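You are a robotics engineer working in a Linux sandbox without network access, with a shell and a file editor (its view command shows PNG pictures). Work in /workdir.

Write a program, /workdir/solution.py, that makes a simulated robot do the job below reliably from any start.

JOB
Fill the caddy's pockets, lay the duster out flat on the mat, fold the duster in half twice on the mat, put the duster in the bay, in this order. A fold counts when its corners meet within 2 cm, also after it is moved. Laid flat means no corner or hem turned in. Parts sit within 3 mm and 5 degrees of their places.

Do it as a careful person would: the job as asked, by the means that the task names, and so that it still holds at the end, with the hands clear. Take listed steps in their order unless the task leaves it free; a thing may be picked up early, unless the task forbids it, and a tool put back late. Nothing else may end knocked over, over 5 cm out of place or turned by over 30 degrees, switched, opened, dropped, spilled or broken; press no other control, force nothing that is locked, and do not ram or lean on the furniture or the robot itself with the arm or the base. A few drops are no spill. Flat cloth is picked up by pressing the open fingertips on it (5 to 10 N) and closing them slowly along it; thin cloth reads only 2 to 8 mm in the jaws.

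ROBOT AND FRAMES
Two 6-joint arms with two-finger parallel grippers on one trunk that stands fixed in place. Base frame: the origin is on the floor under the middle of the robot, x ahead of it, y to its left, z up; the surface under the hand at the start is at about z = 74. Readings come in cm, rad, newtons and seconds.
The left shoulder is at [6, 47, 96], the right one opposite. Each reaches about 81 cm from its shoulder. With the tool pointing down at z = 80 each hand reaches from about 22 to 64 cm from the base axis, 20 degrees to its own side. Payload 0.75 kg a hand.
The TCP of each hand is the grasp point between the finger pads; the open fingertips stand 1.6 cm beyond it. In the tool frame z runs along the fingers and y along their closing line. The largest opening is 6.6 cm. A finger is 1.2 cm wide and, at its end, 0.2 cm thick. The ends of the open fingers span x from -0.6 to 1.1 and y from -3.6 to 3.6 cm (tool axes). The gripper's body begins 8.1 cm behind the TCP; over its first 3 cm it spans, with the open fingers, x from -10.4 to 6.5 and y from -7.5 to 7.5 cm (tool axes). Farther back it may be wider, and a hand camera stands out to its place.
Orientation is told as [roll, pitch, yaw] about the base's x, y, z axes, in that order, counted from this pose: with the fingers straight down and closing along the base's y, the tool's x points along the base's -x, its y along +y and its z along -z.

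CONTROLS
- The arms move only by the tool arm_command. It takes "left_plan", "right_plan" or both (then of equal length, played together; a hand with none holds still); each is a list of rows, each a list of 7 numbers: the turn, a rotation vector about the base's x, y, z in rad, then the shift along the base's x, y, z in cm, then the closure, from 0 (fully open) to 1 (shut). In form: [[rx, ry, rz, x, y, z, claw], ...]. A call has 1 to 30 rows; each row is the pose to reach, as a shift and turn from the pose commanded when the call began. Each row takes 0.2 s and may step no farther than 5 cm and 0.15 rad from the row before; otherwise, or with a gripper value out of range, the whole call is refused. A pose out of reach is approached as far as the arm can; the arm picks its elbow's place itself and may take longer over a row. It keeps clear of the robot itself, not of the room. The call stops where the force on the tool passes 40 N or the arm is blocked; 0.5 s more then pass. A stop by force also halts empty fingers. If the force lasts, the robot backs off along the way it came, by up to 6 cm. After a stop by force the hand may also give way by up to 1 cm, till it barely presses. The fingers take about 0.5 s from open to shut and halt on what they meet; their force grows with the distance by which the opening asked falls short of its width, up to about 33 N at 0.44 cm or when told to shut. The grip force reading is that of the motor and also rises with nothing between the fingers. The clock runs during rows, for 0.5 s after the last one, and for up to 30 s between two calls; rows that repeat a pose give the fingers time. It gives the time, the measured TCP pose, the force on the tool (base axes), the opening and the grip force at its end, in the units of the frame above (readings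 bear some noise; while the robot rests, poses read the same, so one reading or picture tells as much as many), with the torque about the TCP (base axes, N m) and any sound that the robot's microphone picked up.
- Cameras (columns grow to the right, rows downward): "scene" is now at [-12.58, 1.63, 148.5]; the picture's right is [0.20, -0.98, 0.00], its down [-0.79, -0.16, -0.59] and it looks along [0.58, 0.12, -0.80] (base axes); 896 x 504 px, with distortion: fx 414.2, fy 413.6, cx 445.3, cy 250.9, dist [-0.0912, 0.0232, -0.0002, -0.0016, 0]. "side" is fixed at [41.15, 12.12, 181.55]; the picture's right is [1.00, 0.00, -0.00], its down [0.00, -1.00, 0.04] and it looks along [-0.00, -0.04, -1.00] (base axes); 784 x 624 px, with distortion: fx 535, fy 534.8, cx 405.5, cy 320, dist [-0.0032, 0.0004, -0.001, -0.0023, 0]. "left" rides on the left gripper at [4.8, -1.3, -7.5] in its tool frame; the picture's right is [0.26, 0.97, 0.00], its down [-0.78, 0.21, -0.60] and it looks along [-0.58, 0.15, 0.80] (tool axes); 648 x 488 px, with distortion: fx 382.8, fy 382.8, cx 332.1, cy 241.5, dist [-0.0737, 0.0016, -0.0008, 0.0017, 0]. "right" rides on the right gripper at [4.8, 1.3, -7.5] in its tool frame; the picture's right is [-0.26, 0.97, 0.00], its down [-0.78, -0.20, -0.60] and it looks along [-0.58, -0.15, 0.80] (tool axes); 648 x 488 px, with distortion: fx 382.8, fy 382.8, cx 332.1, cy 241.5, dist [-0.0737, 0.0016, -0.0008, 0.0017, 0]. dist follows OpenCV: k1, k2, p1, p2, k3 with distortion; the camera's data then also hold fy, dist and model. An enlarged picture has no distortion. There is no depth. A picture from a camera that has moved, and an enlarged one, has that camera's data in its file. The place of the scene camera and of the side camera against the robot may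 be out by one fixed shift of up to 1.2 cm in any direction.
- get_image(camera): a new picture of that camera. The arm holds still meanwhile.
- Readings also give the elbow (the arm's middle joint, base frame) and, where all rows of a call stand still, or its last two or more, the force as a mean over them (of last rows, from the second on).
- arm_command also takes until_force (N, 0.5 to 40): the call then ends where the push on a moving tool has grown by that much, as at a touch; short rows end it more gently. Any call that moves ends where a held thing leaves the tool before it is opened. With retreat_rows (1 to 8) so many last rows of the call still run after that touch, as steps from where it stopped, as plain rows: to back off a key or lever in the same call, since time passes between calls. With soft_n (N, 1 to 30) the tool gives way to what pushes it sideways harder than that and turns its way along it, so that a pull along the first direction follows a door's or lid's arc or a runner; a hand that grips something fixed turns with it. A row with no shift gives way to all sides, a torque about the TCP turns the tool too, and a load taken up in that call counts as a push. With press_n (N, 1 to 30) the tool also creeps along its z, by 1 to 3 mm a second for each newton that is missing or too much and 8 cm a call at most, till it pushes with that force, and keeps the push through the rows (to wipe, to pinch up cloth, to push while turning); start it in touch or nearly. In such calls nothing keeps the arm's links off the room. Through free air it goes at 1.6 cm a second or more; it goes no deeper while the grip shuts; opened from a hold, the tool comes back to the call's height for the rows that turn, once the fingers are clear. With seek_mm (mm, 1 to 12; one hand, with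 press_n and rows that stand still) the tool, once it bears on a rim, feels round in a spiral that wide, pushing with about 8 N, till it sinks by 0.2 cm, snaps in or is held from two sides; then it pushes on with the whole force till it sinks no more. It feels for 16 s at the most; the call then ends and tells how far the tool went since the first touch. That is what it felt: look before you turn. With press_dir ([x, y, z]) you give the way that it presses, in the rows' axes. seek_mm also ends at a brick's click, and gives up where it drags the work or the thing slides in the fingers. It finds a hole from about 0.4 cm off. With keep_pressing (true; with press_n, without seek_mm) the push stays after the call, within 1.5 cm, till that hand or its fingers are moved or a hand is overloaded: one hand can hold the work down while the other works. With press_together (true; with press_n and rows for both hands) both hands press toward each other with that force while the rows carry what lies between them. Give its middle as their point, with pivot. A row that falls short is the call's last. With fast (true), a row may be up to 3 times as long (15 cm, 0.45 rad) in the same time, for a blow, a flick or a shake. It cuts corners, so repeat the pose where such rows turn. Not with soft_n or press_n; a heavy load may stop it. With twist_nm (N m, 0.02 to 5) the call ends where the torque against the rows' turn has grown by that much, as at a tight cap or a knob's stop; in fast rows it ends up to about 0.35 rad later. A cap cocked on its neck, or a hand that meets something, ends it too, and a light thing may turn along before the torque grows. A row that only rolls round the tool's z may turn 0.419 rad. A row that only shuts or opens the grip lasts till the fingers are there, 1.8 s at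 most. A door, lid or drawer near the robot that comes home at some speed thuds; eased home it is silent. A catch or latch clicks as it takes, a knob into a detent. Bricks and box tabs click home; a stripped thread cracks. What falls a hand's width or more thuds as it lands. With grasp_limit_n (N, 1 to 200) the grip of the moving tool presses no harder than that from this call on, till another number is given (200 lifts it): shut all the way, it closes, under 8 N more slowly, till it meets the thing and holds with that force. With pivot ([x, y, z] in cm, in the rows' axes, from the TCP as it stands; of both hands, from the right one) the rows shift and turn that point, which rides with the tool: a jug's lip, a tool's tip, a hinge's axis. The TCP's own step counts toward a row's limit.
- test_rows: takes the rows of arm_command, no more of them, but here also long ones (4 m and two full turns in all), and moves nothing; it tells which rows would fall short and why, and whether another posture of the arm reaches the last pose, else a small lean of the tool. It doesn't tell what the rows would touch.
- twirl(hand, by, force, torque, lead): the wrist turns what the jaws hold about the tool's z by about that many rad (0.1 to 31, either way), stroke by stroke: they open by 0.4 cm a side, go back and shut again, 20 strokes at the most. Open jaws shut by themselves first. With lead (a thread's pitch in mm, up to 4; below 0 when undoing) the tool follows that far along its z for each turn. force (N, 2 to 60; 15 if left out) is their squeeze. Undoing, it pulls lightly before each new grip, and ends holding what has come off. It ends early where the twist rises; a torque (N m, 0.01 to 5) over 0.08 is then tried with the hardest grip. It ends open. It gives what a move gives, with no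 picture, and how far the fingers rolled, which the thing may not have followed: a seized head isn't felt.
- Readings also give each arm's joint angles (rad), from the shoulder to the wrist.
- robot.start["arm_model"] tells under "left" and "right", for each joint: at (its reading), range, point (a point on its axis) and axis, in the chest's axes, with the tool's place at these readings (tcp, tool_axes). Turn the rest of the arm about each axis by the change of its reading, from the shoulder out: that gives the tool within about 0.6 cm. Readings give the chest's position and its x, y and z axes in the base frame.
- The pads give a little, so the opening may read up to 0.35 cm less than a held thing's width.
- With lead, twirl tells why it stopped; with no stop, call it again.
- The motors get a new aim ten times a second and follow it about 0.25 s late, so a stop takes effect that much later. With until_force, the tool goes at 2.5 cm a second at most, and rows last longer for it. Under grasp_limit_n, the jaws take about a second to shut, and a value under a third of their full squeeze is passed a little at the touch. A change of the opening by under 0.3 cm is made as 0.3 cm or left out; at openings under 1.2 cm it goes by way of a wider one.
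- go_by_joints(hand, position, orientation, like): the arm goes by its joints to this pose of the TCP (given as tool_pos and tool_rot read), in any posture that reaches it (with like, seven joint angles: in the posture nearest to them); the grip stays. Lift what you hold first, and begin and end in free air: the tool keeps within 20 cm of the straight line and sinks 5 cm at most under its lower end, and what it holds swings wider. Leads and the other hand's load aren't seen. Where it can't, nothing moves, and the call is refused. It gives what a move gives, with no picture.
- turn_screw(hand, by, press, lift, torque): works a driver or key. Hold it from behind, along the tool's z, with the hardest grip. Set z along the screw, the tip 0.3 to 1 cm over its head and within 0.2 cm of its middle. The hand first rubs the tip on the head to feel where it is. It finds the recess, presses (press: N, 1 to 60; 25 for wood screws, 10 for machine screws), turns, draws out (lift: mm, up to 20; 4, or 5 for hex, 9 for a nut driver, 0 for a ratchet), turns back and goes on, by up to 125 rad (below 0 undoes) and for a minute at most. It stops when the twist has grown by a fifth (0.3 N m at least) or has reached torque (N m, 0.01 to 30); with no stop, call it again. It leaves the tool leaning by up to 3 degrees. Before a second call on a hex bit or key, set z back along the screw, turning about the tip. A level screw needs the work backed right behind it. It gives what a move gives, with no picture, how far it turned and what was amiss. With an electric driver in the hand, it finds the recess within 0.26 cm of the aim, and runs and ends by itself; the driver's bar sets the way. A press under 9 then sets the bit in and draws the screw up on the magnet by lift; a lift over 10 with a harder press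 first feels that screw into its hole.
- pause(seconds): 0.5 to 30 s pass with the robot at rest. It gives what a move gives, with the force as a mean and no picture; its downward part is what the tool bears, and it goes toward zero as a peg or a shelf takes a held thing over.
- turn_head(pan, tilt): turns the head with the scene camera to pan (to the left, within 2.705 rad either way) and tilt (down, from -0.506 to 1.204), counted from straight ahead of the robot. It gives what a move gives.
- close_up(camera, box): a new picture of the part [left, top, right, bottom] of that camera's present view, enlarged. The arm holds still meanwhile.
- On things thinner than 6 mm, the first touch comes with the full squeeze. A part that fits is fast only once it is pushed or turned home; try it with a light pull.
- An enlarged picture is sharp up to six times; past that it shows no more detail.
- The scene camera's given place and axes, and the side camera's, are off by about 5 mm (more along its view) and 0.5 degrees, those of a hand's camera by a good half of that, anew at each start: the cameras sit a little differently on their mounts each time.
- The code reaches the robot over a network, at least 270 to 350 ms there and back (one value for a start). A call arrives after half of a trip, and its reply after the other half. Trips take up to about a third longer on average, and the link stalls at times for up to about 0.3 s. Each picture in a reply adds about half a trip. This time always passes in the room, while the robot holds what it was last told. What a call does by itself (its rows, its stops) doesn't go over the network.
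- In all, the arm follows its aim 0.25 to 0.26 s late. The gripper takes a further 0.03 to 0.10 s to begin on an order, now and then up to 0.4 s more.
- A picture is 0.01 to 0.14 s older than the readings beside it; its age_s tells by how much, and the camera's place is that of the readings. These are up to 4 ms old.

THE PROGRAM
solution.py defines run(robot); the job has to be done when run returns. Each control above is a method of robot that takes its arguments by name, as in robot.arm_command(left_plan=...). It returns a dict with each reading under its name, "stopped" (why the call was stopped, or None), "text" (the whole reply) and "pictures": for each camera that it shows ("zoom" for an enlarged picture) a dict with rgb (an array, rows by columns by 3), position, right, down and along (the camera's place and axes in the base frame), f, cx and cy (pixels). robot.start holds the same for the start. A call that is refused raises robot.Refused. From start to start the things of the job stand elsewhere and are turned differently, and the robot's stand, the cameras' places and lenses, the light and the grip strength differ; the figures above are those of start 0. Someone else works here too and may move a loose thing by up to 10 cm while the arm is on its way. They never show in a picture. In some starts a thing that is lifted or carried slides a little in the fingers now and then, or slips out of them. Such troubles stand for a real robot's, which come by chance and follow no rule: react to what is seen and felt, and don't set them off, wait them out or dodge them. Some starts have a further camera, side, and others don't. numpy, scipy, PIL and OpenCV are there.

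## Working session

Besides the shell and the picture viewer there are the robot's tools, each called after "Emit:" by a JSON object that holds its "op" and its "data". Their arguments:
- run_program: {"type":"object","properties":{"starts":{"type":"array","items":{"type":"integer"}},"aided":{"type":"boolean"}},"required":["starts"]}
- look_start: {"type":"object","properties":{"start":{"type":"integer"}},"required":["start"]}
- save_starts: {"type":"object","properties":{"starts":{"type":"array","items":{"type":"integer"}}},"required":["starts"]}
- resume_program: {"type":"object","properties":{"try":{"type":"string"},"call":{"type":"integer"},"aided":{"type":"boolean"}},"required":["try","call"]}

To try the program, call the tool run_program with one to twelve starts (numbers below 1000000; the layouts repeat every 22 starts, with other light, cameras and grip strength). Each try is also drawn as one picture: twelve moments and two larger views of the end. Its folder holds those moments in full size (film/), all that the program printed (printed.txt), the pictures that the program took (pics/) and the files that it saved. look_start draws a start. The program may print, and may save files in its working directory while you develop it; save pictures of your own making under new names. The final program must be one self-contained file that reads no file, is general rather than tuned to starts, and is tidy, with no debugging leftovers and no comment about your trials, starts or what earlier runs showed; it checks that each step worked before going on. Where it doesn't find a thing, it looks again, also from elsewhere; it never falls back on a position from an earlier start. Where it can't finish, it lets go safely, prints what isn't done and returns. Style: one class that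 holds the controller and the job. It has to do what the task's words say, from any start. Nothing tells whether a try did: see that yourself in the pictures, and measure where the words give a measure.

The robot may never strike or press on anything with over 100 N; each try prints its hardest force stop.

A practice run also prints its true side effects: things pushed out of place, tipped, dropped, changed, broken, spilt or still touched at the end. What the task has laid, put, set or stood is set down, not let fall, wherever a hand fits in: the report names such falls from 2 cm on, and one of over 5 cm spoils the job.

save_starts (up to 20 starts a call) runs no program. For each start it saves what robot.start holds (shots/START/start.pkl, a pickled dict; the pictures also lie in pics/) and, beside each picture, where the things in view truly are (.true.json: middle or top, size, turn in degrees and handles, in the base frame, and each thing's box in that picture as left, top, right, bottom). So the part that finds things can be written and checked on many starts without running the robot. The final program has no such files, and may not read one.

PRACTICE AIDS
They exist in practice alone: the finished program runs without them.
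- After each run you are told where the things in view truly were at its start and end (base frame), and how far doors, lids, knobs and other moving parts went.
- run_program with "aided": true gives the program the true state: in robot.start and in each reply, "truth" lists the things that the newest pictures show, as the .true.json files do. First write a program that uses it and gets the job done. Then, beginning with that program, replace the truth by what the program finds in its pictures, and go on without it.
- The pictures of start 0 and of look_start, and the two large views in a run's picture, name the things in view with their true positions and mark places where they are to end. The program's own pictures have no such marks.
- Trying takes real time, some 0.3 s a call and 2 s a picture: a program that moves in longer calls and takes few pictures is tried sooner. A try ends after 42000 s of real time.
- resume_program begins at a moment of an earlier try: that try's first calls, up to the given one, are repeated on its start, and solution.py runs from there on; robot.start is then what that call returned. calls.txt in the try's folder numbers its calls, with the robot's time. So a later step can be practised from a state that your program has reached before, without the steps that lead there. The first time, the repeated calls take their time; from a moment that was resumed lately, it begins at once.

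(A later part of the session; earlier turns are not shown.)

```bash
cd /workdir; cat dev/cl3.py dev/cl2.py dev/cl.py | cut -c1-260; cat dev/dbg.py | head -80 | cut -c1-240; cat dev/sel.py
```

```text
from dbg import *
import job
class D3(Dbg):
    def play(s,rows,o):
        ok=super().play(rows,o)
        if 'short' in s.state['text']: s.note('   SHORT',' | '.join(l for l in s.state['text'].split('\n') if 'short' in l)[:300])
        return ok
    def take_up(s,hs):
        super().take_up(hs); s.note('  up',*[f"{h[0]} {s.tip(h)} o={s.opening(h)} g={s.state[h+'_grasp_force']}" for h in hs])
    def come_down(s,poses,*a):
        super().come_down(poses,*a)
        for h,(p,R) in poses.items(): s.plan.setdefault(h,p+tip_offset(R)); s.plan.setdefault(h+'y',R[:,1])
        s.dump()
        s.note('  at',*[f"{h[0]} e={s.pose(h)[0]-p} lean={np.degrees(np.arcsin(-R[2,0])):.0f} F={s.state[h+'_wrist_force'][2]}" for h,(p,R) in poses.items()])
    def smooth_out(s,hs,*a):
        s.note('  down',*[f"{h[0]} {s.tip(h)} o={s.opening(h)}" for h in hs]); super().smooth_out(hs,*a)
    def pull_taut(s,hold,*a):
        super().pull_taut(hold,*a); s.note('  width %.1f'%hold.width)
    def best_pair(s,*a):
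        b=super().best_pair(*a); s.note('pair',b and (round(b.merit,2),b.way)); return b
    def see_duster(s):
        d=super().see_duster(); s.plan={}
        if d is None: s.note('LOOK none'); return d
        s.log[-1]['plan']=s.plan; s.log[-1]['laid']=s.laid; s.log[-1]['tag']='duster'; s.dump()
        r=d.shape; t=s.truth.get('duster'); x=''
        if t:
            C=np.array(t['own_corners']); D=norm(C[:,None]-C[None]); x=f'true {t["lies_open"]} top {t["top_z"]-74:.1f} {[round(float(D[i,k]),1) for i,k in((0,1),(1,2),(2,3),(3,0),(0,2),(1,3))]}'
        s.note(f'LOOK {d.area/CLOTH**2:.2f} at',r.centre-s.mat.centre,r.sides,'%.0f'%np.degrees(r.yaw),r.blunt,'%.2f %.2f'%(r.stray,r.skew),x); s.save(f's{s.n}.pkl'); return d
    def dump(s): pickle.dump(s.log,open('log.pkl','wb'))
    def save(s,name):
        for v in s.frame.values(): v.maps.clear()
        pickle.dump({k:v for k,v in vars(s).items() if k not in('robot','out','log','shots')},open(name,'wb'))
from cl import *
def about_x(a):
    c,s=np.cos(a),np.sin(a); return np.array([[1,0,0],[0,c,-s],[0,s,c]])
class Cl2(Cl):
    def hp(s,h,xy,z,yaw,lean=0.,tilt=(0,0)):
        "carry pose; tilt = way the fingers point, as a plane vector in rad"
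        t=at_height(xy,float(z)); out=unit((t-s.arms[h].shoulder)[:2])
        for a in np.arange(0,1.3,.03):
            v=np.array(tilt)+a*out; R=turn([v[1],-v[0],0])@tool_axes(yaw,lean)
            if reaches(s.arms[h],t-R@TIPV,R): return t-R@TIPV,R
        s.note('  NOREACH hp',h,t,yaw); R=tool_axes(yaw,lean); return t-R@TIPV,R
    def go(s,pts,speed=14,**k):
        return s.travel({h:[s.hp(h,*p) for p in P] for h,P in pts.items()},speed=speed,**k)
    def touch(s,T,press):
        s.travel({h:[(s.goal(h)[0]+(p-s.pose(h)[0])-press*UP,R@s.pose(h)[1].T@s.goal(h)[1])] for h,(p,R) in T.items()},speed=5,rest=1)
    def nip(s,spots,gap=4.5,press=.6,least=0.,z=0.15):
        T={h:s.tp(h,xy,z,yaw,least) for h,(xy,yaw) in spots.items()}
        s.travel({h:[(np.r_[s.goal(h)[0][:2],max(s.goal(h)[0][2],p[2]+7)],None),(p+7*UP,R,gap),(p+1.2*UP,R)] for h,(p,R) in T.items()},rest=1)
        s.touch(T,press)
        for h in T: s.note('  down',h[0],'err',s.pose(h)[0]-T[h][0],np.degrees(T[h][1].T@turn_of(s.pose(h)[1]@T[h][1].T)),'F',s.state[h+'_wrist_force'])
        g0={h:s.goal(h)[0] for h in T}
        s.travel({h:[(None,None,g) for g in np.arange(gap-1,1.9,-1)]+[(None,None,1.4),(g0[h]+1.0*UP,None),(None,None),(None,None,0.)] for h in T})
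        s.show('  nip',*T)
        s.travel({h:[(s.goal(h)[0]+1.5*UP,None)] for h in T},speed=8,rest=1); s.show('  lift',*T)
        for k in range(3):
            W=[h for h in T if s.state[h+'_grasp_force']<14]
            if not W: break
            s.travel({h:[(g0[h]+1.0*UP,None),(None,None),(None,None,1.3),(None,None,0.),(s.goal(h)[0],None)] for h in W},rest=1); s.show('  again',*W)
    def resync(s):
        s.call('pause',seconds=.5)
        for h in SIDE: s.aim[h]=s.reading(h); s.gap[h]=s.opening(h)
    def unnip(s,hs,gap=4.5,press=.6,out=None):
        T={h:(s.pose(h)[0]+(74.15-s.tip(h)[2])*UP,s.pose(h)[1]) for h in hs}
        s.touch(T,press)
        s.travel({h:[(s.goal(h)[0]+(out[h] if out else 0),None,gap)] for h in hs},rows=4,rest=1)
        s.show('  unnip',*hs)
        s.travel({h:[(s.goal(h)[0]+8*UP,None)] for h in hs})
    def away(s,*hs):
        s.travel({h:[(np.r_[s.goal(h)[0][:2],max(s.goal(h)[0][2],86)],None),s.hp(h,[30,SIDE[h]*36],20,-SIDE[h]*.6)] for h in hs},speed=22)
    def look(s,tag,c=None,r=22):
        c=s.mat.centre if c is None else c
        s.scene(box(c,r)); C=s.dus(tag); D=norm(C[:,None]-C[None]); s.note('   pair',[round(float(D[i,k]),1) for i,k in((0,1),(1,2),(2,3),(3,0),(0,2),(1,3))]); return C

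def edge_spots(j,C,il,ir,side=1.8,deep=2.9):
    e=unit((C[il]-C[ir])[:2]); n=across(e); cen=C.mean(0)
    n=n*np.sign(n@(cen-C[il])[:2]); a=heading(e)
    return {L:(C[il][:2]-side*e+deep*n,wrap(a+np.pi)),R_:(C[ir][:2]+side*e+deep*n,a)}
YY={L:-np.pi/2,R_:np.pi/2}
def toward_pass(j,w,x0,cy):
    j.go({h:[(j.tip(h),12,YY[h],.3),([x0+24,cy+SIDE[h]*w/2],27,YY[h],.3)] for h in SIDE},rest=2); j.show('up',L,R_)
    j.go({h:[([x0+x,cy+SIDE[h]*w/2],z,YY[h],.3) for x,z in((26,25),(19,21.5),(3,3.5),(0,1.))] for h in SIDE})
    j.unnip((L,R_),out={h:np.array([-2.3,0,0]) for h in SIDE}); j.away(L,R_)
def trial(j,h,xy,yaw,gap=4.5,press=.6,roll=0.,slide=(0,0),step=1.,z=.25,lift=5,tag='',back=True):
    "roll: lowers the finger on the left of the facing way when negative"
    p,R=j.hp(h,xy,z,yaw,0.,roll*across(toward(yaw))); slide=np.r_[slide,0]
    j.travel({h:[(np.r_[j.goal(h)[0][:2],max(j.goal(h)[0][2],p[2]+6)],None),(p+5*UP,R,gap),(p+1.2*UP,R)]},rest=1)
    j.touch({h:(p,R)},press); F=j.state[h+'_wrist_force'][2]; g0=j.goal(h)[0]; t0=j.tip(h)
    gs=list(np.arange(gap-step,1.7,-step))+[1.4]
    j.travel({h:[(g0+slide*(gap-g)/gap,None,g) for g in gs]+[(g0+slide,None,.55),(None,None,0.)]})
    o=j.opening(h); t1=j.tip(h); j.move(h,g0+slide+lift*UP,speed=8,rest=1); j.glance(h)
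    j.note(f'{tag} F {F} z {t0[2]-74:.2f} at',t0[:2],'moved',(t1-t0)[:2],f'o {o} lifted o {j.opening(h)} g',j.state[h+'_grasp_force'],j.truth['duster']['own_corners'])
    if back:
        j.move(h,g0+slide,speed=8); j.travel({h:[(g0,None,gap)]},rows=2); j.shift(h,5*UP)
def soft(j,spots,gap=5.5,force=5,step=.45,least=0.,z=.3,roll=0.,slide=(0,0)):
    T={h:j.tp(h,xy,z,yaw,least) if not roll else j.hp(h,xy,z,yaw,0.,roll*across(toward(yaw))) for h,(xy,yaw) in spots.items()}; slide=np.r_[slide,0]
    j.travel({h:[(np.r_[j.goal(h)[0][:2],max(j.goal(h)[0][2],p[2]+7)],None),(p+6*UP,R,gap),(p+1.5*UP,R)] for h,(p,R) in T.items()},rest=1)
    j.touch(T,-.6); j.touch(T,0.)
    for h in T: j.note('  down',h[0],'err',j.pose(h)[0]-T[h][0],np.degrees(T[h][1].T@turn_of(j.pose(h)[1]@T[h][1].T)),'F',j.state[h+'_wrist_force'])
    gs=list(np.arange(gap-step,1.6,-step))+[1.3]
    j.travel({h:[(None,None,gap)]*4+[(j.goal(h)[0]+slide*(gap-g)/gap,None,g) for g in gs]+[(j.goal(h)[0]+slide,None,.55),(None,None,0.)] for h in T},press_n=force,press_dir=[0,0,-1])
    j.show('  soft',*T); j.note('  tips',*[j.tip(h) for h in T]); return j.state['text']
def firm(j,*hs):
    g0={h:j.goal(h)[0] for h in hs}
    j.travel({h:[(g0[h]+2.2*UP,None)] for h in hs},speed=8,rest=1); j.show('  lift',*hs)
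    for k in range(3):
        W=[h for h in hs if j.state[h+'_grasp_force']<12]
        if not W: break
        j.travel({h:[(g0[h]+.7*UP,None),(None,None),(None,None,1.3),(None,None,0.),(j.goal(h)[0],None)] for h in W},rest=1); j.show('  again',*W)
def level(j,pts):
    "go and make up for the sag"
    T={h:j.hp(h,*p) for h,p in pts.items()}
    j.travel({h:[t] for h,t in T.items()},speed=14,rest=2)
    return {h:T[h][0][2]-j.pose(h)[0][2] for h in T}
def lay_pass(j,w,xf,cy,H=24.2):
    j.go({h:[(j.tip(h),10,YY[h],.3),([xf-8,cy+SIDE[h]*w/2],H+4,YY[h],.3)] for h in SIDE})
    dz=level(j,{h:([xf+3.5,cy+SIDE[h]*w/2],H+3.,YY[h],.3) for h in SIDE}); j.show('up',L,R_); j.note('dz',dz)
    j.go({h:[([xf+x,cy+SIDE[h]*w/2],z+dz[h],YY[h],.3) for x,z in((-1,H-.5),(-H+1.5,3.),(-H-.5,1.))] for h in SIDE})
    j.unnip((L,R_),press=.3,out={h:np.array([-2.6,0,0]) for h in SIDE}); j.away(L,R_)
def fold1(j,C,cy,xe):
    cen=C.mean(0)[:2]; Cl=C[np.argsort(-C[:,1])]
    ml,mr=Cl[:2,:2].mean(0),Cl[2:,:2].mean(0); e=unit(ml-mr); a=heading(e)
    soft(j,{L:(ml-2.2*e,wrap(a+np.pi)),R_:(mr+2.2*e,a)},gap=4.5,force=4,step=.7,least=.3); firm(j,L,R_); w=norm(ml-mr)-4.4+.8; cx=(ml+mr)[0]/2
    j.go({h:[([cx+x,cy+SIDE[h]*w/2],z,YY[h],.3) for x,z in ((0,5),(0,11))] for h in SIDE},speed=10)
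    dz=level(j,{h:([xe+16,cy+SIDE[h]*w/2],15.5,YY[h],.3) for h in SIDE}); j.look('tent')
    j.go({h:[([xe+x,cy+SIDE[h]*w/2],z+dz[h],YY[h],.3) for x,z in((12,12),(2,3),(0,1))] for h in SIDE},speed=10)
    j.travel({h:[(j.goal(h)[0],None,2.),(j.goal(h)[0]+[-3,0,.5],None,3.),(j.goal(h)[0]+[-4,0,7.],None,3.)] for h in SIDE},speed=8)
    j.away(L,R_)
def scoop(j,h,edge,inward,gap=4.5,outside=.8,roll=.07,press=.5,pics=False):
    yaw=j.face(h,edge,heading(across(inward))); xy=edge+(gap/2-outside)*inward; slide=np.r_[inward*gap/2,0]
    p,R=j.hp(h,xy,.25,yaw,0.,roll*inward)
    j.travel({h:[(np.r_[j.goal(h)[0][:2],max(j.goal(h)[0][2],p[2]+6)],None),(p+6*UP,R,gap),(p+1.5*UP,R)]},rest=1)
    j.touch({h:(p,R)},-.6); j.touch({h:(p,R)},press); F=j.state[h+'_wrist_force'][2]; g0=j.goal(h)[0]; t0=j.tip(h)
    if pics: j.glance(h)
    gs=list(np.arange(gap-.75,1.7,-.75))+[1.4]; rows=[(g0+slide*(gap-g)/gap,None,g) for g in gs]+[(g0+slide,None,.55),(None,None,0.)]
    if pics: j.travel({h:rows[:2]}); j.glance(h); rows=rows[2:]
    j.travel({h:rows}); j.note(f'  scoop F {F} z {t0[2]-74:.2f} at',t0[:2],'moved',(j.tip(h)-t0)[:2],'o',j.opening(h)); firm(j,h)
    if pics: j.glance(h)
    return yaw
def feather(j,h,xy,yaw,gap=6.,step=.4,over=.04,relax=.3):
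    p,R=j.tp(h,xy,.15,yaw); T={h:(p,R)}
    j.travel({h:[(np.r_[j.goal(h)[0][:2],max(j.goal(h)[0][2],p[2]+7)],None),(p+6*UP,R,gap),(p+1.5*UP,R)]},rest=1)
    j.touch(T,-.7); j.touch(T,.5); zc=j.tip(h)[2]; F=j.state[h+'_wrist_force'][2]; log=[]
    for k in range(12):
        j.shift(h,relax*UP,speed=3); log.append((round(j.tip(h)[2]-zc,2),j.state[h+'_wrist_force'][2]))
        if j.tip(h)[2]>zc+.3: break
    for k in range(14):
        j.shift(h,-.15*UP,speed=3); log.append((round(j.tip(h)[2]-zc,2),j.state[h+'_wrist_force'][2]))
        if j.tip(h)[2]<zc+over: break
    j.note('  feather zc %.2f F'%(zc-74),F,' '.join('%.2f/%.1f'%l for l in log))
    j.travel({h:[(None,None,g) for g in list(np.arange(gap-step,1.6,-step))+[1.3,.55,0.]]}); j.show('  shut',h)
def mfold2(j,h,c,e,a,H=15.5):
    j.go({h:[(c+y*e,z,a) for y,z in ((0,5),(0,11))]},speed=10); dz=level(j,{h:(c+3*e,H,a)})[h]; j.look('tent2'); j.show('up',h)
    j.go({h:[(c+y*e,z+dz,a) for y,z in((-1,12),(-10,3.5),(-12,1.2))]},speed=10); e3=np.r_[e,0]
    j.travel({h:[(j.goal(h)[0],None,2.5),(j.goal(h)[0]-3*e3+.5*UP,None,3.5),(j.goal(h)[0]-4*e3+7*UP,None)]},speed=8)
    j.away(h); C=j.look('fold2'); j.save(); return C
def straddle(j,h,xy,yaw,gap,z,clear=3.5):
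    p,R=j.tp(h,xy,z,yaw); T={h:(p,R)}
    j.travel({h:[(None,None,gap),(j.goal(h)[0]+(74+clear-j.tip(h)[2])*UP,None),(p+(clear-z)*UP,R),(p+1.2*UP,R)]},speed=8,rest=1)
    j.touch(T,-.5); j.touch(T,0); j.note('  straddle',j.tip(h),j.state[h+'_wrist_force'])
    j.travel({h:[(None,None,g) for g in list(np.arange(gap-.6,1.6,-.6))+[1.3,.55,0.]]}); j.show('  shut',h)
from dbg import *
TIPV=np.array([0.3,0,1.65])
class Cl(Dbg):
    def tip(s,h): p,R=s.pose(h); return p+R@TIPV
    def face(s,h,p,yaw):
        az=heading(at_height(p,0.)-s.arms[h].shoulder); return az+wrap(yaw-az,np.pi)
    def tp(s,h,xy,z,yaw,least=0.):
        "pose with the finger tips at xy,z"
        t=at_height(xy,float(z))
        for lean in np.arange(least,1.45,.03):
            R=tool_axes(yaw,lean)
            if reaches(s.arms[h],t-R@TIPV,R): return t-R@TIPV,R
        best=min(np.arange(0,1.3,.05),key=lambda l:norm(t-21.6*tool_axes(yaw,l)[:,2]-s.arms[h].shoulder)+30*max(0,.3-inverse(s.arms[h],t-1.6*tool_axes(yaw,l)[:,2],tool_axes(yaw,l))[4]))
        s.note('  NOREACH',h,t,yaw); R=tool_axes(yaw,best); return t-R@TIPV,R
    def pinch(s,spots,gap=3.0,press=1.1,clear=7.,pics=False,steps=None):
        "spots: {hand:(xy,yaw)}"
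        T={}
        for h,(xy,yaw) in spots.items():
            T[h]=s.tp(h,xy,0.15,yaw)
        s.travel({h:[(np.r_[s.goal(h)[0][:2],max(s.goal(h)[0][2],p[2]+clear)],None),(p+clear*UP,R,gap),(p+1.2*UP,R)] for h,(p,R) in T.items()},rest=1)
        s.travel({h:[(s.goal(h)[0]+(p-s.pose(h)[0])-press*UP,R@s.pose(h)[1].T@s.goal(h)[1])] for h,(p,R) in T.items()},speed=5,rest=1)
        for h in T: s.note('  down',h[0],'err',s.pose(h)[0]-T[h][0],np.degrees(T[h][1].T@turn_of(s.pose(h)[1]@T[h][1].T)),'F',s.state[h+'_wrist_force'])
        if pics: [s.glance(h) for h in T]
        steps=steps or list(np.linspace(gap,1.5,max(2,int((gap-1.5)/.7)+1))[1:])+[0.]
        s.travel({h:[(None,None,g) for g in steps] for h in T},rest=1)
        s.show('  pinch',*T)
        if pics: [s.glance(h) for h in T]
        return {h:s.opening(h)>0.08 for h in T}
    def tryp(s,h,xy,yaw,u,**k):
        for i in range(3):
            if s.pinch({h:(xy+0.7*i*u,yaw)},**k)[h]: return True
            s.glance(h); s.letgo(h,up=4)
        raise RuntimeError('pinch failed')
    def letgo(s,*hs,gap=2.6,up=7):
        s.travel({h:[(None,None,gap)] for h in hs},rest=1)
        s.travel({h:[(s.goal(h)[0]+up*UP,None)] for h in hs})
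    def carry(s,pts,speed=14,**k):
        "pts {hand:[(xy,z,yaw[,least])]}"
        return s.travel({h:[s.tp(h,*p) for p in P] for h,P in pts.items()},speed=speed,**k)
    def top(s,c,r=22): return s.side(box(c,r))
import sys,time,pickle,os
from job import *
np.set_printoptions(precision=2, suppress=True, linewidth=200)
cv2.setNumThreads(1)
class Dbg(CaddyJob):
    def __init__(s,robot):
        s.out=open('log.txt','w'); s.n=0; s.t0=time.time(); s.truth={}; s.log=[]; s.tag=None
        st=robot.start
        if 'arm_model' not in st:
            s.robot=robot; return
        s.keep(st); super().__init__(robot)
    def keep(s,r):
        for t in r.get('truth') or []: s.truth[t['name']]=t
    def call(s,c,**k):
        r=super().call(c,**k); s.n+=1; s.keep(r)
        if r.get('stopped') and 'until_force' not in k: s.note('   STOPPED '+str(r['stopped']))
        if c in('get_image','close_up'):
            P=next(iter(r['pictures'].values()))
            s.log.append(dict(n=s.n,cam=k['camera'],tag=s.tag,pic={a:b for a,b in P.items() if a!='rgb'},read={a:b for a,b in s.state.items() if a not in('pictures','text','truth')},truth=dict(s.truth),fix=s.scene_fix,arms={h:Bag(**vars(a))
            pickle.dump(s.log,open('log.pkl','wb'))
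        return r
    def note(s,*a): print(f"[{s.n}|p{len(s.log)}|t{s.state['t']:.0f}|r{time.time()-s.t0:.0f}]",*a,file=s.out,flush=True)
    def show(s,tag,*hs):
        s.note(tag,*(f"{h[0]}: p={s.pose(h)[0]} e={s.pose(h)[0]-s.goal(h)[0]} F={s.state[h+'_wrist_force']} o={s.opening(h)} g={s.state[h+'_grasp_force']}" for h in hs))
    def side(s,pts):
        w=s.frame['side']; px=project(w,pts).reshape(-1,2); size=np.array(w.rgb.shape[1::-1])
        lo=np.clip(px.min(0),0,size-40); hi=np.clip(px.max(0),lo+39,size)
        return s.grab('side',[int(v) for v in np.r_[lo,hi]])
    def save(s,name=None):
        d={k:v for k,v in vars(s).items() if k not in('robot','out','log','shots')}
        pickle.dump(d,open(name or f'state{s.n}.pkl','wb')); s.note('saved state')
    def restore(s,name):
        st=s.robot.start; vars(s).update(pickle.load(open(name,'rb'))); s.t0=time.time(); s.shots={h:[] for h in SIDE}
    def off(s):
        "table frame minus true frame, at the mat"
        return np.r_[s.mat.centre-np.array(s.truth['mat']['top'][:2]),0]
    def to_table(s,P):
        P=np.array(P,float); m=np.array(s.truth['mat']['top']); return (P-m)@about_z(s.mat.yaw).T+at_height(s.mat.centre,0.)
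    def dus(s,tag=''):
        d=s.truth['duster']; s.note('duster',tag,d['own_corners'],'open',d['lies_open'],'top',d['top_z']); return s.to_table(d['own_corners'])
def box(c,r,h=0.):
    return at_height(np.array(c)[:2]+r*np.array([[1,1],[1,-1],[-1,1],[-1,-1.]]),h)
def loadlog(run):
    import glob
    run=sorted(glob.glob(f'/workdir/runs/{run}' if 'start' in run else f'/workdir/runs/{run}*'))[0]
    log=pickle.load(open(run+'/log.pkl','rb')); fs=[f for f in sorted(glob.glob(run+'/pics/*.png'),key=lambda f:int(os.path.basename(f).split('_')[0])) if not os.path.basename(f).startswith('000')]
    for e,f in zip(log,fs[len(fs)-len(log):] if 0<len(fs)-len(log)<3 else fs): e['file']=f
    return log
def getview(e):
    v=view_of({**e['pic'],'rgb':cv2.imread(e['file'])[:,:,::-1].copy()}); h=e['cam']
    if h=='scene': return posed(v,v.place+e['fix'][1],e['fix'][0]@v.axes)
    if h=='side': return v
    return hand_view(e['arms'][h],Bag(view=v,reading=getread(e,h)))
def getread(e,h): return np.array(e['read'][h+'_tool_pos']),Rotation.from_euler('xyz',e['read'][h+'_tool_rot']).as_matrix()@DOWNWARD
def getpose(e,h): return true_pose(e['arms'][h],*getread(e,h))
def totable(e,P):
    m=np.array(e['truth']['mat']['top']); return (np.array(P,float)-m)@about_z(e['mat'].yaw).T+at_height(e['mat'].centre,0.)
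L,R_=LEFT,RIGHT
def start_no(): 
    import re
    return int(re.search(r'start(\d+)',os.getcwd()).group(1))
def setup(j):
    f=f'/workdir/cache/{start_no()}.pkl'; os.makedirs('/workdir/cache',exist_ok=True)
    j.park(L,R_)
    if os.path.exists(f):
        j.mat,j.scene_fix,errs,j.frame['scene']=pickle.load(open(f,'rb')); j.call('turn_head',pan=-0.1,tilt=0.9)
        for h in SIDE: j.arms[h].errors=errs[h]
    else:
        assert j.find_table()
        for h in (R_,L):
            j.tag='cal'; ok=j.calibrate(h); a=j.arms[h].errors
            j.note(h,ok,len(j.shots[h]),'%.2f'%j.refit_arm(h),np.degrees(a[:6]),a[6:12],np.degrees(a[12:])); j.park(h)
        j.frame['scene'].maps.clear()
        pickle.dump((j.mat,j.scene_fix,{h:j.arms[h].errors for h in SIDE},j.frame['scene']),open(f,'wb'))
    j.tag=None
def guarded(cls,body):
    def run(robot):
        import traceback
        j=cls(robot)
        try: body(j)
"sheet of chosen pictures: sel.py cols RUN:regex[:lo:hi] ..."
import sys,re; sys.path.insert(0,'/workdir/dev')
from dbg import *
cols=int(sys.argv[1]); w=1800//cols; h=w*2//3; ims=[]
for a in sys.argv[2:]:
  run,pat,*r=a.split(':'); lo,hi=map(int,r) if r else (0,9999)
  for e in loadlog(run):
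    if not(lo<=e['n']<=hi and re.search(pat,str(e['tag']))): continue
    v=getview(e); im=v.rgb[:,:,::-1].copy(); f=min(w/im.shape[1],h/im.shape[0]); im=cv2.resize(im,None,fx=f,fy=f,interpolation=cv2.INTER_AREA)[:h,:w]
    if 'duster' in e['truth']:
        C=totable(e,e['truth']['duster']['own_corners']); _,far,near=e.get('err') or (0,[0,3],[1,2])
        for k,c in zip([far[0],near[0],near[1],far[1]],[(0,0,255),(255,0,255),(255,0,0),(255,255,255)]): cv2.circle(im,tuple(int(a*f) for a in np.clip(project(v,C[k]),-999,9999)),3,c,1)
    t=np.zeros((h,w,3),np.uint8); t[:im.shape[0],:im.shape[1]]=im
    for c,th in(((0,0,0),3),((255,255,255),1)): cv2.putText(t,f"{run[-7:].replace('start','')} n{e['n']} {e['tag']}",(3,14),0,.5,c,th)
    ims.append(t)
ims+=[np.zeros((h,w,3),np.uint8)]*(-len(ims)%cols)
cv2.imwrite('/workdir/v/s.png',np.vstack([np.hstack(ims[i:i+cols]) for i in range(0,len(ims),cols)]))
```

```bash
cd /workdir; ls -ld --time-style=full-iso runs/09[0-3]_start13 | cut -c30-; for s in 3 6 16 1 8; do echo "== $s"; grep -E "PASS|LOOK (0\.[89]|1\.)" runs/080_start$s/log.txt | sed -E 's/^\[([0-9]+)\|p[0-9]+\|t([0-9]+)\|r[0-9]+\] +/\1 /' | sed -E 's/ at \[[^]]*\]//; s/ \[[0-9., ]*\]$//' | awk '/PASS/{printf "%s > ", $3; next}{print}' | cut -c1-170 | head -24; done
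```

```text
 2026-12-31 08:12:39.597113490 +0000 runs/090_start13
 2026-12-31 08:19:18.105130298 +0000 runs/091_start13
 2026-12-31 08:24:49.825144290 +0000 runs/092_start13
 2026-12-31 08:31:46.141161849 +0000 runs/093_start13
== 3
trail > rough > rough > 190 LOOK 0.83 [29.07 22.93 29.25 26.32] -2 [0.72 1.25 0.36 0.26] 1.13 0.15 true 0.83 top 2.1
rough > 211 LOOK 1.00 [29.32 29.53 29.7  29.2 ] 0 [0.42 2.56 0.07 0.55] 1.79 0.02 true 0.99 top 0.7
hem > 235 LOOK 0.98 [28.56 28.92 29.7  29.59] 5 [0.37 2.43 0.32 0.65] 1.74 0.03 true 0.97 top 0.9
hem > 254 LOOK 0.83 [29.12 29.95 23.7  26.63] -0 [3.71 3.44 0.12 1.05] 2.64 0.17 true 0.8 top 3.2
turn > 277 LOOK 0.80 [20.92 29.52 25.26 29.44] -13 [0.56 0.31 0.34 0.69] 1.70 0.16 true 0.76 top 2.2
hem > 300 LOOK 0.97 [29.67 28.67 28.02 29.6 ] -9 [2.37 0.47 0.34 0.51] 1.77 0.10 true 0.95 top 1.9
bend > 308 LOOK 0.97 [29.59 28.62 28.05 29.7 ] -9 [1.4  0.4  0.33 0.52] 1.02 0.11 true 0.95 top 1.9
turn > hem > 343 LOOK 1.00 [29.21 29.8  29.91 29.11] 4 [0.28 1.67 0.59 0.31] 1.24 0.05 true 1.0 top 0.9
hem > 360 LOOK 1.02 [29.49 29.82 29.98 29.26] 1 [0.27 1.57 0.49 0.32] 1.13 0.04 true 1.0 top 0.8
turn > 382 LOOK 0.83 [23.06 29.47 25.41 29.42] -2 [1.06 0.18 0.22 0.74] 1.15 0.08 true 0.81 top 2.3
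rough > 399 LOOK 0.88 [24.93 29.45 26.2  29.04] -2 [1.03 0.51 1.99 0.11] 2.82 0.03 true 0.88 top 3.3
hem > 415 LOOK 0.92 [29.64 29.28 25.32 29.67] 1 [0.94 1.02 1.56 0.47] 1.31 0.20 true 0.92 top 1.9
hem > 433 LOOK 0.89 [31.42 29.13 24.79 27.44] -9 [1.67 0.75 1.76 2.22] 1.81 0.20 true 0.89 top 3.5
turn > 450 LOOK 0.80 [23.95 30.4  25.55 26.16] -6 [0.37 1.8  0.9  0.68] 1.31 0.12 true 0.79 top 2.9
hem > 472 LOOK 0.97 [28.49 28.58 30.44 29.6 ] 8 [1.34 2.58 0.56 1.31] 1.85 0.09 true 0.96 top 1.6
turn > 493 LOOK 0.88 [25.72 29.83 25.92 29.47] 0 [1.24 0.94 0.64 0.44] 1.72 0.02 true 0.84 top 3.2
hem > 510 LOOK 0.98 [28.88 28.74 29.28 29.72] -3 [0.59 0.11 1.33 0.86] 0.95 0.06 true 0.97 top 2.3
hem > 526 LOOK 1.02 [29.33 29.51 29.99 29.76] -1 [0.78 0.11 1.71 0.59] 1.25 0.02 true 1.0 top 2.3
turn > 544 LOOK 0.82 [24.77 29.55 23.47 29.86] 2 [0.68 1.58 0.48 1.34] 1.31 0.09 true 0.81 top 2.2
hem > 567 LOOK 0.97 [27.34 29.24 30.38 29.84] 8 [0.64 2.06 0.48 0.6 ] 1.48 0.13 true 0.96 top 2.2
rough > 
== 6
trail > rough > 165 LOOK 0.88 [24.75 30.14 28.78 29.59] 10 [1.06 1.89 3.68 0.67] 2.51 0.27 true 0.88 top 2.5
hem > 183 LOOK 0.95 [27.94 27.07 30.13 30.75] 12 [1.16 1.41 1.04 0.32] 1.72 0.22 true 0.95 top 1.9
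turn > hem > 224 LOOK 0.93 [30.65 29.79 25.81 27.76] -7 [1.35 0.17 0.76 1.99] 1.55 0.17 true 0.91 top 3.0
turn > 243 LOOK 0.97 [29.61 29.82 27.33 28.89] -2 [0.58 1.94 0.32 0.1 ] 1.39 0.08 true 0.93 top 2.6
hem > 260 LOOK 1.02 [29.37 29.65 30.03 29.41] -1 [0.29 1.49 0.06 0.33] 1.04 0.02 true 0.98 top 2.0
hem > 276 LOOK 1.02 [29.31 29.54 30.26 29.5 ] 0 [0.19 1.5  0.21 0.39] 1.03 0.03 true 0.99 top 1.9
turn > 293 LOOK 0.81 [24.01 29.27 23.66 29.77] -3 [2.65 0.2  0.46 0.63] 2.01 0.03 true 0.79 top 2.2
hem > 315 LOOK 1.01 [29.4  29.59 29.69 29.27] -4 [0.58 0.09 0.32 0.61] 0.46 0.02 true 1.0 top 1.5
left > 321 LOOK 1.01 [29.09 29.62 29.39 29.85] -4 [0.76 0.26 0.31 0.5 ] 0.61 0.03 true 0.99 top 1.5
rough > 355 LOOK 0.94 [30.5  29.75 26.55 29.38] -1 [0.44 1.47 4.39 0.46] 3.56 0.15 true 0.93 top 1.9
turn > rough > hem > 411 LOOK 0.85 [29.86 27.61 27.91 22.99] -2 [0.07 0.64 0.47 0.14] 2.19 0.16 true 0.83 top 2.6
hem > 428 LOOK 0.96 [29.68 28.32 28.08 29.64] 1 [0.32 0.19 2.47 0.6 ] 1.79 0.05 true 0.94 top 2.0
bend > 442 LOOK 0.95 [29.93 28.19 27.95 29.69] 1 [0.28 0.29 2.45 0.56] 2.40 0.08 true 0.95 top 1.9
turn > hem > 481 LOOK 0.94 [30.18 28.49 27.63 30.22] -4 [0.36 3.06 4.12 1.11] 3.18 0.17 true 0.93 top 2.0
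hem > 505 LOOK 0.98 [29.29 28.93 28.93 29.87] -13 [0.36 0.49 2.03 0.6 ] 1.59 0.05 true 0.97 top 1.5
bend > 512 LOOK 1.00 [29.13 29.19 29.53 29.83] -13 [0.37 0.34 1.83 0.52] 1.26 0.03 true 0.99 top 1.5
turn > hem > 550 LOOK 0.99 [28.57 29.38 30.21 29.48] -5 [0.06 2.95 1.27 0.67] 2.10 0.06 true 0.98 top 2.4
bend > 562 LOOK 1.01 [29.43 29.69 29.71 29.46] -5 [0.07 2.69 0.8  0.67] 1.93 0.02 true 0.99 top 1.7
rough > 583 LOOK 0.94 [27.53 30.09 29.95 26.98] -7 [1.16 2.48 1.41 0.52] 2.09 0.10 true 0.93 top 2.2
turn > 
== 16
trail > rough > rough > rough > 249 LOOK 0.94 [27.69 29.76 29.9  28.11] 5 [4.17 1.29 1.61 0.72] 3.08 0.11 true 0.92 top 2.3
turn > 266 LOOK 0.81 [23.22 29.36 23.94 29.68] -2 [0.46 0.6  0.47 0.38] 0.61 0.03 true 0.81 top 2.7
hem > 282 LOOK 0.97 [26.86 29.18 30.   29.73] 7 [0.3  0.14 0.33 0.81] 0.66 0.11 true 0.96 top 2.2
hem > 304 LOOK 0.99 [28.7  28.92 29.54 29.83] 6 [0.42 0.87 0.13 0.76] 1.73 0.05 true 0.98 top 1.8
turn > 320 LOOK 0.82 [22.35 29.75 25.8  29.35] -4 [0.3  0.39 1.82 1.06] 1.74 0.14 true 0.81 top 2.4
hem > 336 LOOK 0.98 [29.2  29.43 28.67 29.58] 3 [0.78 0.42 1.61 0.91] 1.15 0.02 true 0.98 top 1.1
hem > 354 LOOK 0.98 [28.74 28.88 29.42 29.57] 2 [0.86 0.53 1.68 0.82] 1.22 0.03 true 0.97 top 1.6
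turn > 371 LOOK 0.80 [23.59 29.13 23.87 29.95] 4 [0.37 0.3  0.67 1.98] 1.42 0.03 true 0.79 top 2.3
hem > 390 LOOK 0.95 [26.5  29.18 30.06 29.52] 8 [0.36 1.45 0.4  0.97] 1.91 0.14 true 0.94 top 2.5
hem > 408 LOOK 0.99 [28.8  29.22 29.59 29.35] 5 [0.34 1.11 0.14 0.86] 1.67 0.04 true 0.97 top 1.5
rough > 434 LOOK 0.98 [28.04 29.48 29.54 28.78] 9 [0.19 0.3  0.59 0.91] 1.06 0.09 true 0.97 top 1.5
hem > 452 LOOK 1.01 [29.2  29.72 29.68 29.13] 3 [0.27 0.19 0.23 0.56] 0.54 0.05 true 0.98 top 1.6
rough > 491 LOOK 1.00 [29.01 29.5  29.77 29.45] 1 [0.49 0.3  0.64 1.12] 0.80 0.04 true 1.0 top 1.0
right > 497 LOOK 1.02 [29.06 29.85 30.15 29.26] 1 [0.46 0.38 0.55 1.1 ] 0.75 0.05 true 1.0 top 1.0
rough > rough > rough > trail > rough > 
== 1
trail > rough > rough > rough > rough > rough > 249 LOOK 0.96 [27.42 28.57 29.95 29.27] 5 [0.11 0.56 0.7  2.3 ] 1.56 0.11 true 0.94 top 2.4
turn > 265 LOOK 0.83 [23.86 29.56 25.12 29.6 ] -2 [0.17 0.49 2.22 0.62] 1.71 0.10 true 0.8 top 1.9
hem > 287 LOOK 0.92 [29.23 28.93 29.09 24.61] -5 [0.3  0.26 1.54 0.41] 3.10 0.13 true 0.9 top 3.4
hem > 304 LOOK 0.93 [29.5  30.44 30.03 23.4 ] -2 [0.28 0.2  2.15 0.27] 3.71 0.20 true 0.92 top 3.5
turn > 322 LOOK 0.82 [27.   29.08 22.22 29.57] 13 [1.16 0.32 0.83 2.13] 2.00 0.18 true 0.79 top 2.4
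hem > 345 LOOK 0.99 [29.16 29.55 28.83 29.48] 4 [0.48 0.64 0.77 0.85] 0.62 0.01 true 0.97 top 1.5
right > 352 LOOK 1.00 [29.34 29.5  29.07 29.77] 3 [0.41 0.54 0.72 0.92] 0.60 0.02 true 0.99 top 1.5
left > 358 LOOK 1.01 [29.4  29.27 29.8  29.62] 2 [0.37 0.44 0.51 0.96] 0.59 0.02 true 0.99 top 1.5
rough > rough > 420 LOOK 1.00 [29.11 29.37 29.54 29.34] 9 [0.12 1.66 0.58 0.55] 1.21 0.02 true 0.99 top 2.0
bend > 432 LOOK 1.01 [29.33 29.64 29.6  29.25] 8 [0.11 0.55 0.53 0.5 ] 0.79 0.02 true 1.0 top 2.0
left > 438 LOOK 1.01 [29.17 29.58 29.4  29.79] 5 [0.26 0.45 0.59 0.72] 0.84 0.01 true 0.99 top 2.0
left > 444 LOOK 1.01 [29.13 29.71 29.43 29.71] 5 [0.23 0.44 0.56 0.66] 0.86 0.01 true 0.99 top 2.0
rough > 478 LOOK 0.98 [27.98 29.74 29.41 29.35] -0 [0.84 0.51 0.8  0.12] 0.90 0.04 true 0.98 top 1.3
hem > 496 LOOK 0.97 [29.88 28.96 27.38 29.55] -3 [0.79 0.73 0.39 0.07] 0.59 0.09 true 0.95 top 1.7
hem > 520 LOOK 0.98 [30.15 29.63 27.51 29.53] -0 [0.79 1.04 0.93 0.13] 0.78 0.08 true 0.97 top 1.8
turn > 542 LOOK 0.81 [24.05 29.53 23.31 29.51] -4 [0.72 0.73 0.36 0.14] 0.69 0.02 true 0.79 top 2.1
hem > 560 LOOK 0.99 [29.58 29.77 28.22 29.15] -8 [0.36 0.23 0.83 0.35] 0.76 0.06 true 0.98 top 1.2
left > 566 LOOK 1.00 [29.68 29.04 28.85 29.78] -1 [0.48 0.14 0.47 0.37] 0.56 0.05 true 0.97 top 1.2
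rough > 
== 8
trail > rough > rough > rough > 278 LOOK 0.93 [25.64 29.97 30.51 28.41] 5 [0.16 0.49 0.53 3.68] 2.38 0.18 true 0.91 top 2.7
turn > 296 LOOK 0.82 [23.69 28.94 26.28 28.85] -10 [0.09 0.41 2.71 0.77] 1.90 0.14 true 0.81 top 2.5
hem > 311 LOOK 0.97 [30.16 29.21 27.17 29.56] -1 [0.09 1.53 1.07 0.14] 1.49 0.14 true 0.96 top 2.9
hem > 330 LOOK 0.92 [29.14 27.35 27.55 30.01] -5 [0.21 2.44 1.63 0.59] 1.79 0.16 true 0.92 top 2.1
turn > 345 LOOK 0.81 [24.33 29.78 23.66 28.51] -6 [1.42 0.26 0.57 0.92] 1.81 0.09 true 0.79 top 3.6
hem > 363 LOOK 1.00 [29.71 29.21 29.66 29.27] -1 [0.86 0.32 0.65 1.39] 1.27 0.01 true 0.97 top 1.6
turn > 379 LOOK 0.83 [26.14 29.41 23.25 29.55] -3 [1.85 1.01 2.13 0.35] 1.83 0.06 true 0.8 top 2.3
hem > 395 LOOK 0.97 [28.64 28.85 28.99 29.41] -4 [0.34 0.15 0.71 0.32] 0.48 0.04 true 0.97 top 1.4
rough > rough > rough > rough > trail > rough > rough > rough > 
```

```bash
cd /workdir; grep -hE "ERR (fold2|hand|bay|scoop|after scoop|end)|  hand |  bay |SCOOP|packet" runs/080_start*/log.txt | cut -c1-200 | head -70; python3 dev/sel.py 4 080_start0:'pkh|bay' 080_start5:pkh 080_start9:pkh 080_start13:pkh 080_start14:pkh 080_start8:pkh 086_start13:pkh 090_start13:pkh 092_start13:pkh
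```

```text
[587|p79|t1366|r6055] ERR fold2 max 2.4 top 3.0 [2.11 0.87] [2.31 0.47] [ 1.89 -0.53]
[587|p79|t1366|r6055]   packet (True, True)
[589|p80|t1370|r6061] ERR hand max 2.4 top 3.0 [2.11 0.87] [2.31 0.47] [ 1.89 -0.53]
[590|p80|t1374|r6065]   hand [15.02 14.71 14.6  15.66] [1.57 0.18 0.14 0.24] 1.32 0.09
[608|p83|t1418|r6193] SCOOP True
[609|p84|t1418|r6196] ERR scoop max 2.1 top 4.2 [-0.77  1.91] [-0.47  1.91] [0.72 1.09]
[619|p85|t1439|r6283] ERR bay max 3.0 top 2.6 [-0.19  0.5 ] [0.01 0.6 ] [ 1.59 -1.02]
[619|p85|t1439|r6283]   bay [18.32 15.28 15.46 15.5 ] [1.27 1.09 0.61 0.27] 0.95 0.13 False [ 1.47 -0.77] -7 over 1.7 true [ 1.2 -0.6]
[621|p86|t1442|r6288] ERR after scoop max 3.0 top 2.6 [-0.19  0.5 ] [0.01 0.6 ] [ 1.59 -1.02]
[622|p87|t1442|r6290] ERR end max 3.0 top 2.6 [-0.19  0.5 ] [0.01 0.6 ] [ 1.59 -1.02]
[256|p50|t558|r2088] ERR fold2 max 3.1 top 3.9 [ 2.61 -1.48] [ 2.91 -1.08] [ 0.6 -0.5]
[256|p50|t558|r2088]   packet (True, True)
[258|p51|t562|r2094] ERR hand max 3.1 top 3.9 [ 2.61 -1.48] [ 2.91 -1.08] [ 0.6 -0.5]
[259|p51|t566|r2099]   hand [16.1  15.1  14.81 14.87] [1.52 0.32 0.31 0.63] 1.20 0.09
[387|p66|t868|r3619] ERR fold2 max 7.6 top 2.2 [ 2.3  -0.48] [ 3.54 -6.58] [ 2.71 -0.88]
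[387|p66|t868|r3619]   packet (True, True)
[485|p78|t1096|r5018] ERR fold2 max 5.1 top 2.1 [ 2.71 -1.48] [-0.31  1.6 ] [-1.01  1.69]
[485|p78|t1096|r5018]   packet (False, True)
[487|p79|t1100|r5026] ERR hand max 5.1 top 2.1 [ 2.71 -1.48] [-0.31  1.6 ] [-1.01  1.69]
[488|p79|t1104|r5034]   hand [16.82 14.51 14.35 17.45] [3.09 0.27 0.44 1.1 ] 2.32 0.17
[605|p91|t1389|r6335] ERR fold2 max 4.7 top 2.0 [ 1.9  -0.39] [-1.62  2.49] [-1.52  2.79]
[605|p91|t1389|r6335]   packet (False, True)
[607|p92|t1393|r6344] ERR hand max 4.7 top 2.0 [ 1.9  -0.39] [-1.62  2.49] [-1.52  2.79]
[608|p92|t1397|r6351]   hand [16.19 14.89 14.89 17.99] [3.41 0.27 0.7  0.79] 2.47 0.17
[303|p53|t696|r2691] ERR fold2 max 3.7 top 1.9 [0.5 0.5] [0.7 3.5] [-1.   2.4]
[303|p53|t696|r2691]   packet (False, True)
[305|p54|t700|r2703] ERR hand max 3.7 top 1.9 [0.5 0.5] [0.7 3.5] [-1.   2.4]
[306|p54|t705|r2711]   hand [16.16 14.52 14.68 17.38] [2.72 0.39 0.06 0.47] 2.11 0.18
[499|p71|t1162|r5415] ERR fold2 max 2.4 top 2.7 [1.6 0.4] [2.  0.1] [-0.1 -1. ]
[499|p71|t1162|r5415]   packet (True, True)
[501|p72|t1166|r5423] ERR hand max 2.4 top 2.7 [1.6 0.4] [2.  0.1] [-0.1 -1. ]
[502|p72|t1170|r5428]   hand [14.81 14.73 15.74 16.11] [1.48 0.08 0.1  1.53] 1.20 0.09
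[523|p75|t1223|r5600] SCOOP False
[524|p76|t1223|r5601] ERR scoop max 6.9 top 2.5 [-0.4  1.6] [-0.   1.9] [ 3.3 -4.2]
[525|p77|t1223|r5603] ERR after scoop max 6.9 top 2.5 [-0.4  1.6] [-0.   1.9] [ 3.3 -4.2]
[526|p78|t1223|r5605] ERR end max 6.9 top 2.5 [-0.4  1.6] [-0.   1.9] [ 3.3 -4.2]
[314|p57|t696|r2454] ERR fold2 max 4.6 top 2.1 [ 3.39 -1.71] [ 4.4  -1.12] [ 2.19 -2.11]
[314|p57|t696|r2454]   packet (True, False)
[316|p58|t700|r2463] ERR hand max 4.6 top 2.1 [ 3.39 -1.71] [ 4.4  -1.12] [ 2.19 -2.11]
[317|p58|t704|r2471]   hand [14.47 14.84 16.38 15.08] [0.49 0.59 0.26 0.95] 0.80 0.09
[462|p74|t1017|r4272] ERR fold2 max 5.7 top 2.7 [4.15 3.95] [2.88 1.93] [2.58 1.93]
[462|p74|t1017|r4272]   packet (False, True)
[464|p75|t1021|r4283] ERR hand max 5.7 top 2.7 [4.15 3.95] [2.88 1.93] [2.58 1.93]
[465|p75|t1026|r4290]   hand [15.02 14.53 16.6  17.06] [0.93 0.38 0.07 2.8 ] 1.84 0.14
[307|p55|t697|r2729] ERR fold2 max 3.2 top 2.4 [1.9  0.09] [ 2.   -0.11] [-0.49  1.9 ]
[307|p55|t697|r2729]   packet (True, True)
[309|p56|t701|r2739] ERR hand max 3.2 top 2.4 [1.9  0.09] [ 2.   -0.11] [-0.49  1.9 ]
[310|p56|t705|r2746]   hand [16.57 14.55 15.07 16.96] [2.31 0.76 0.48 1.29] 1.69 0.14
```

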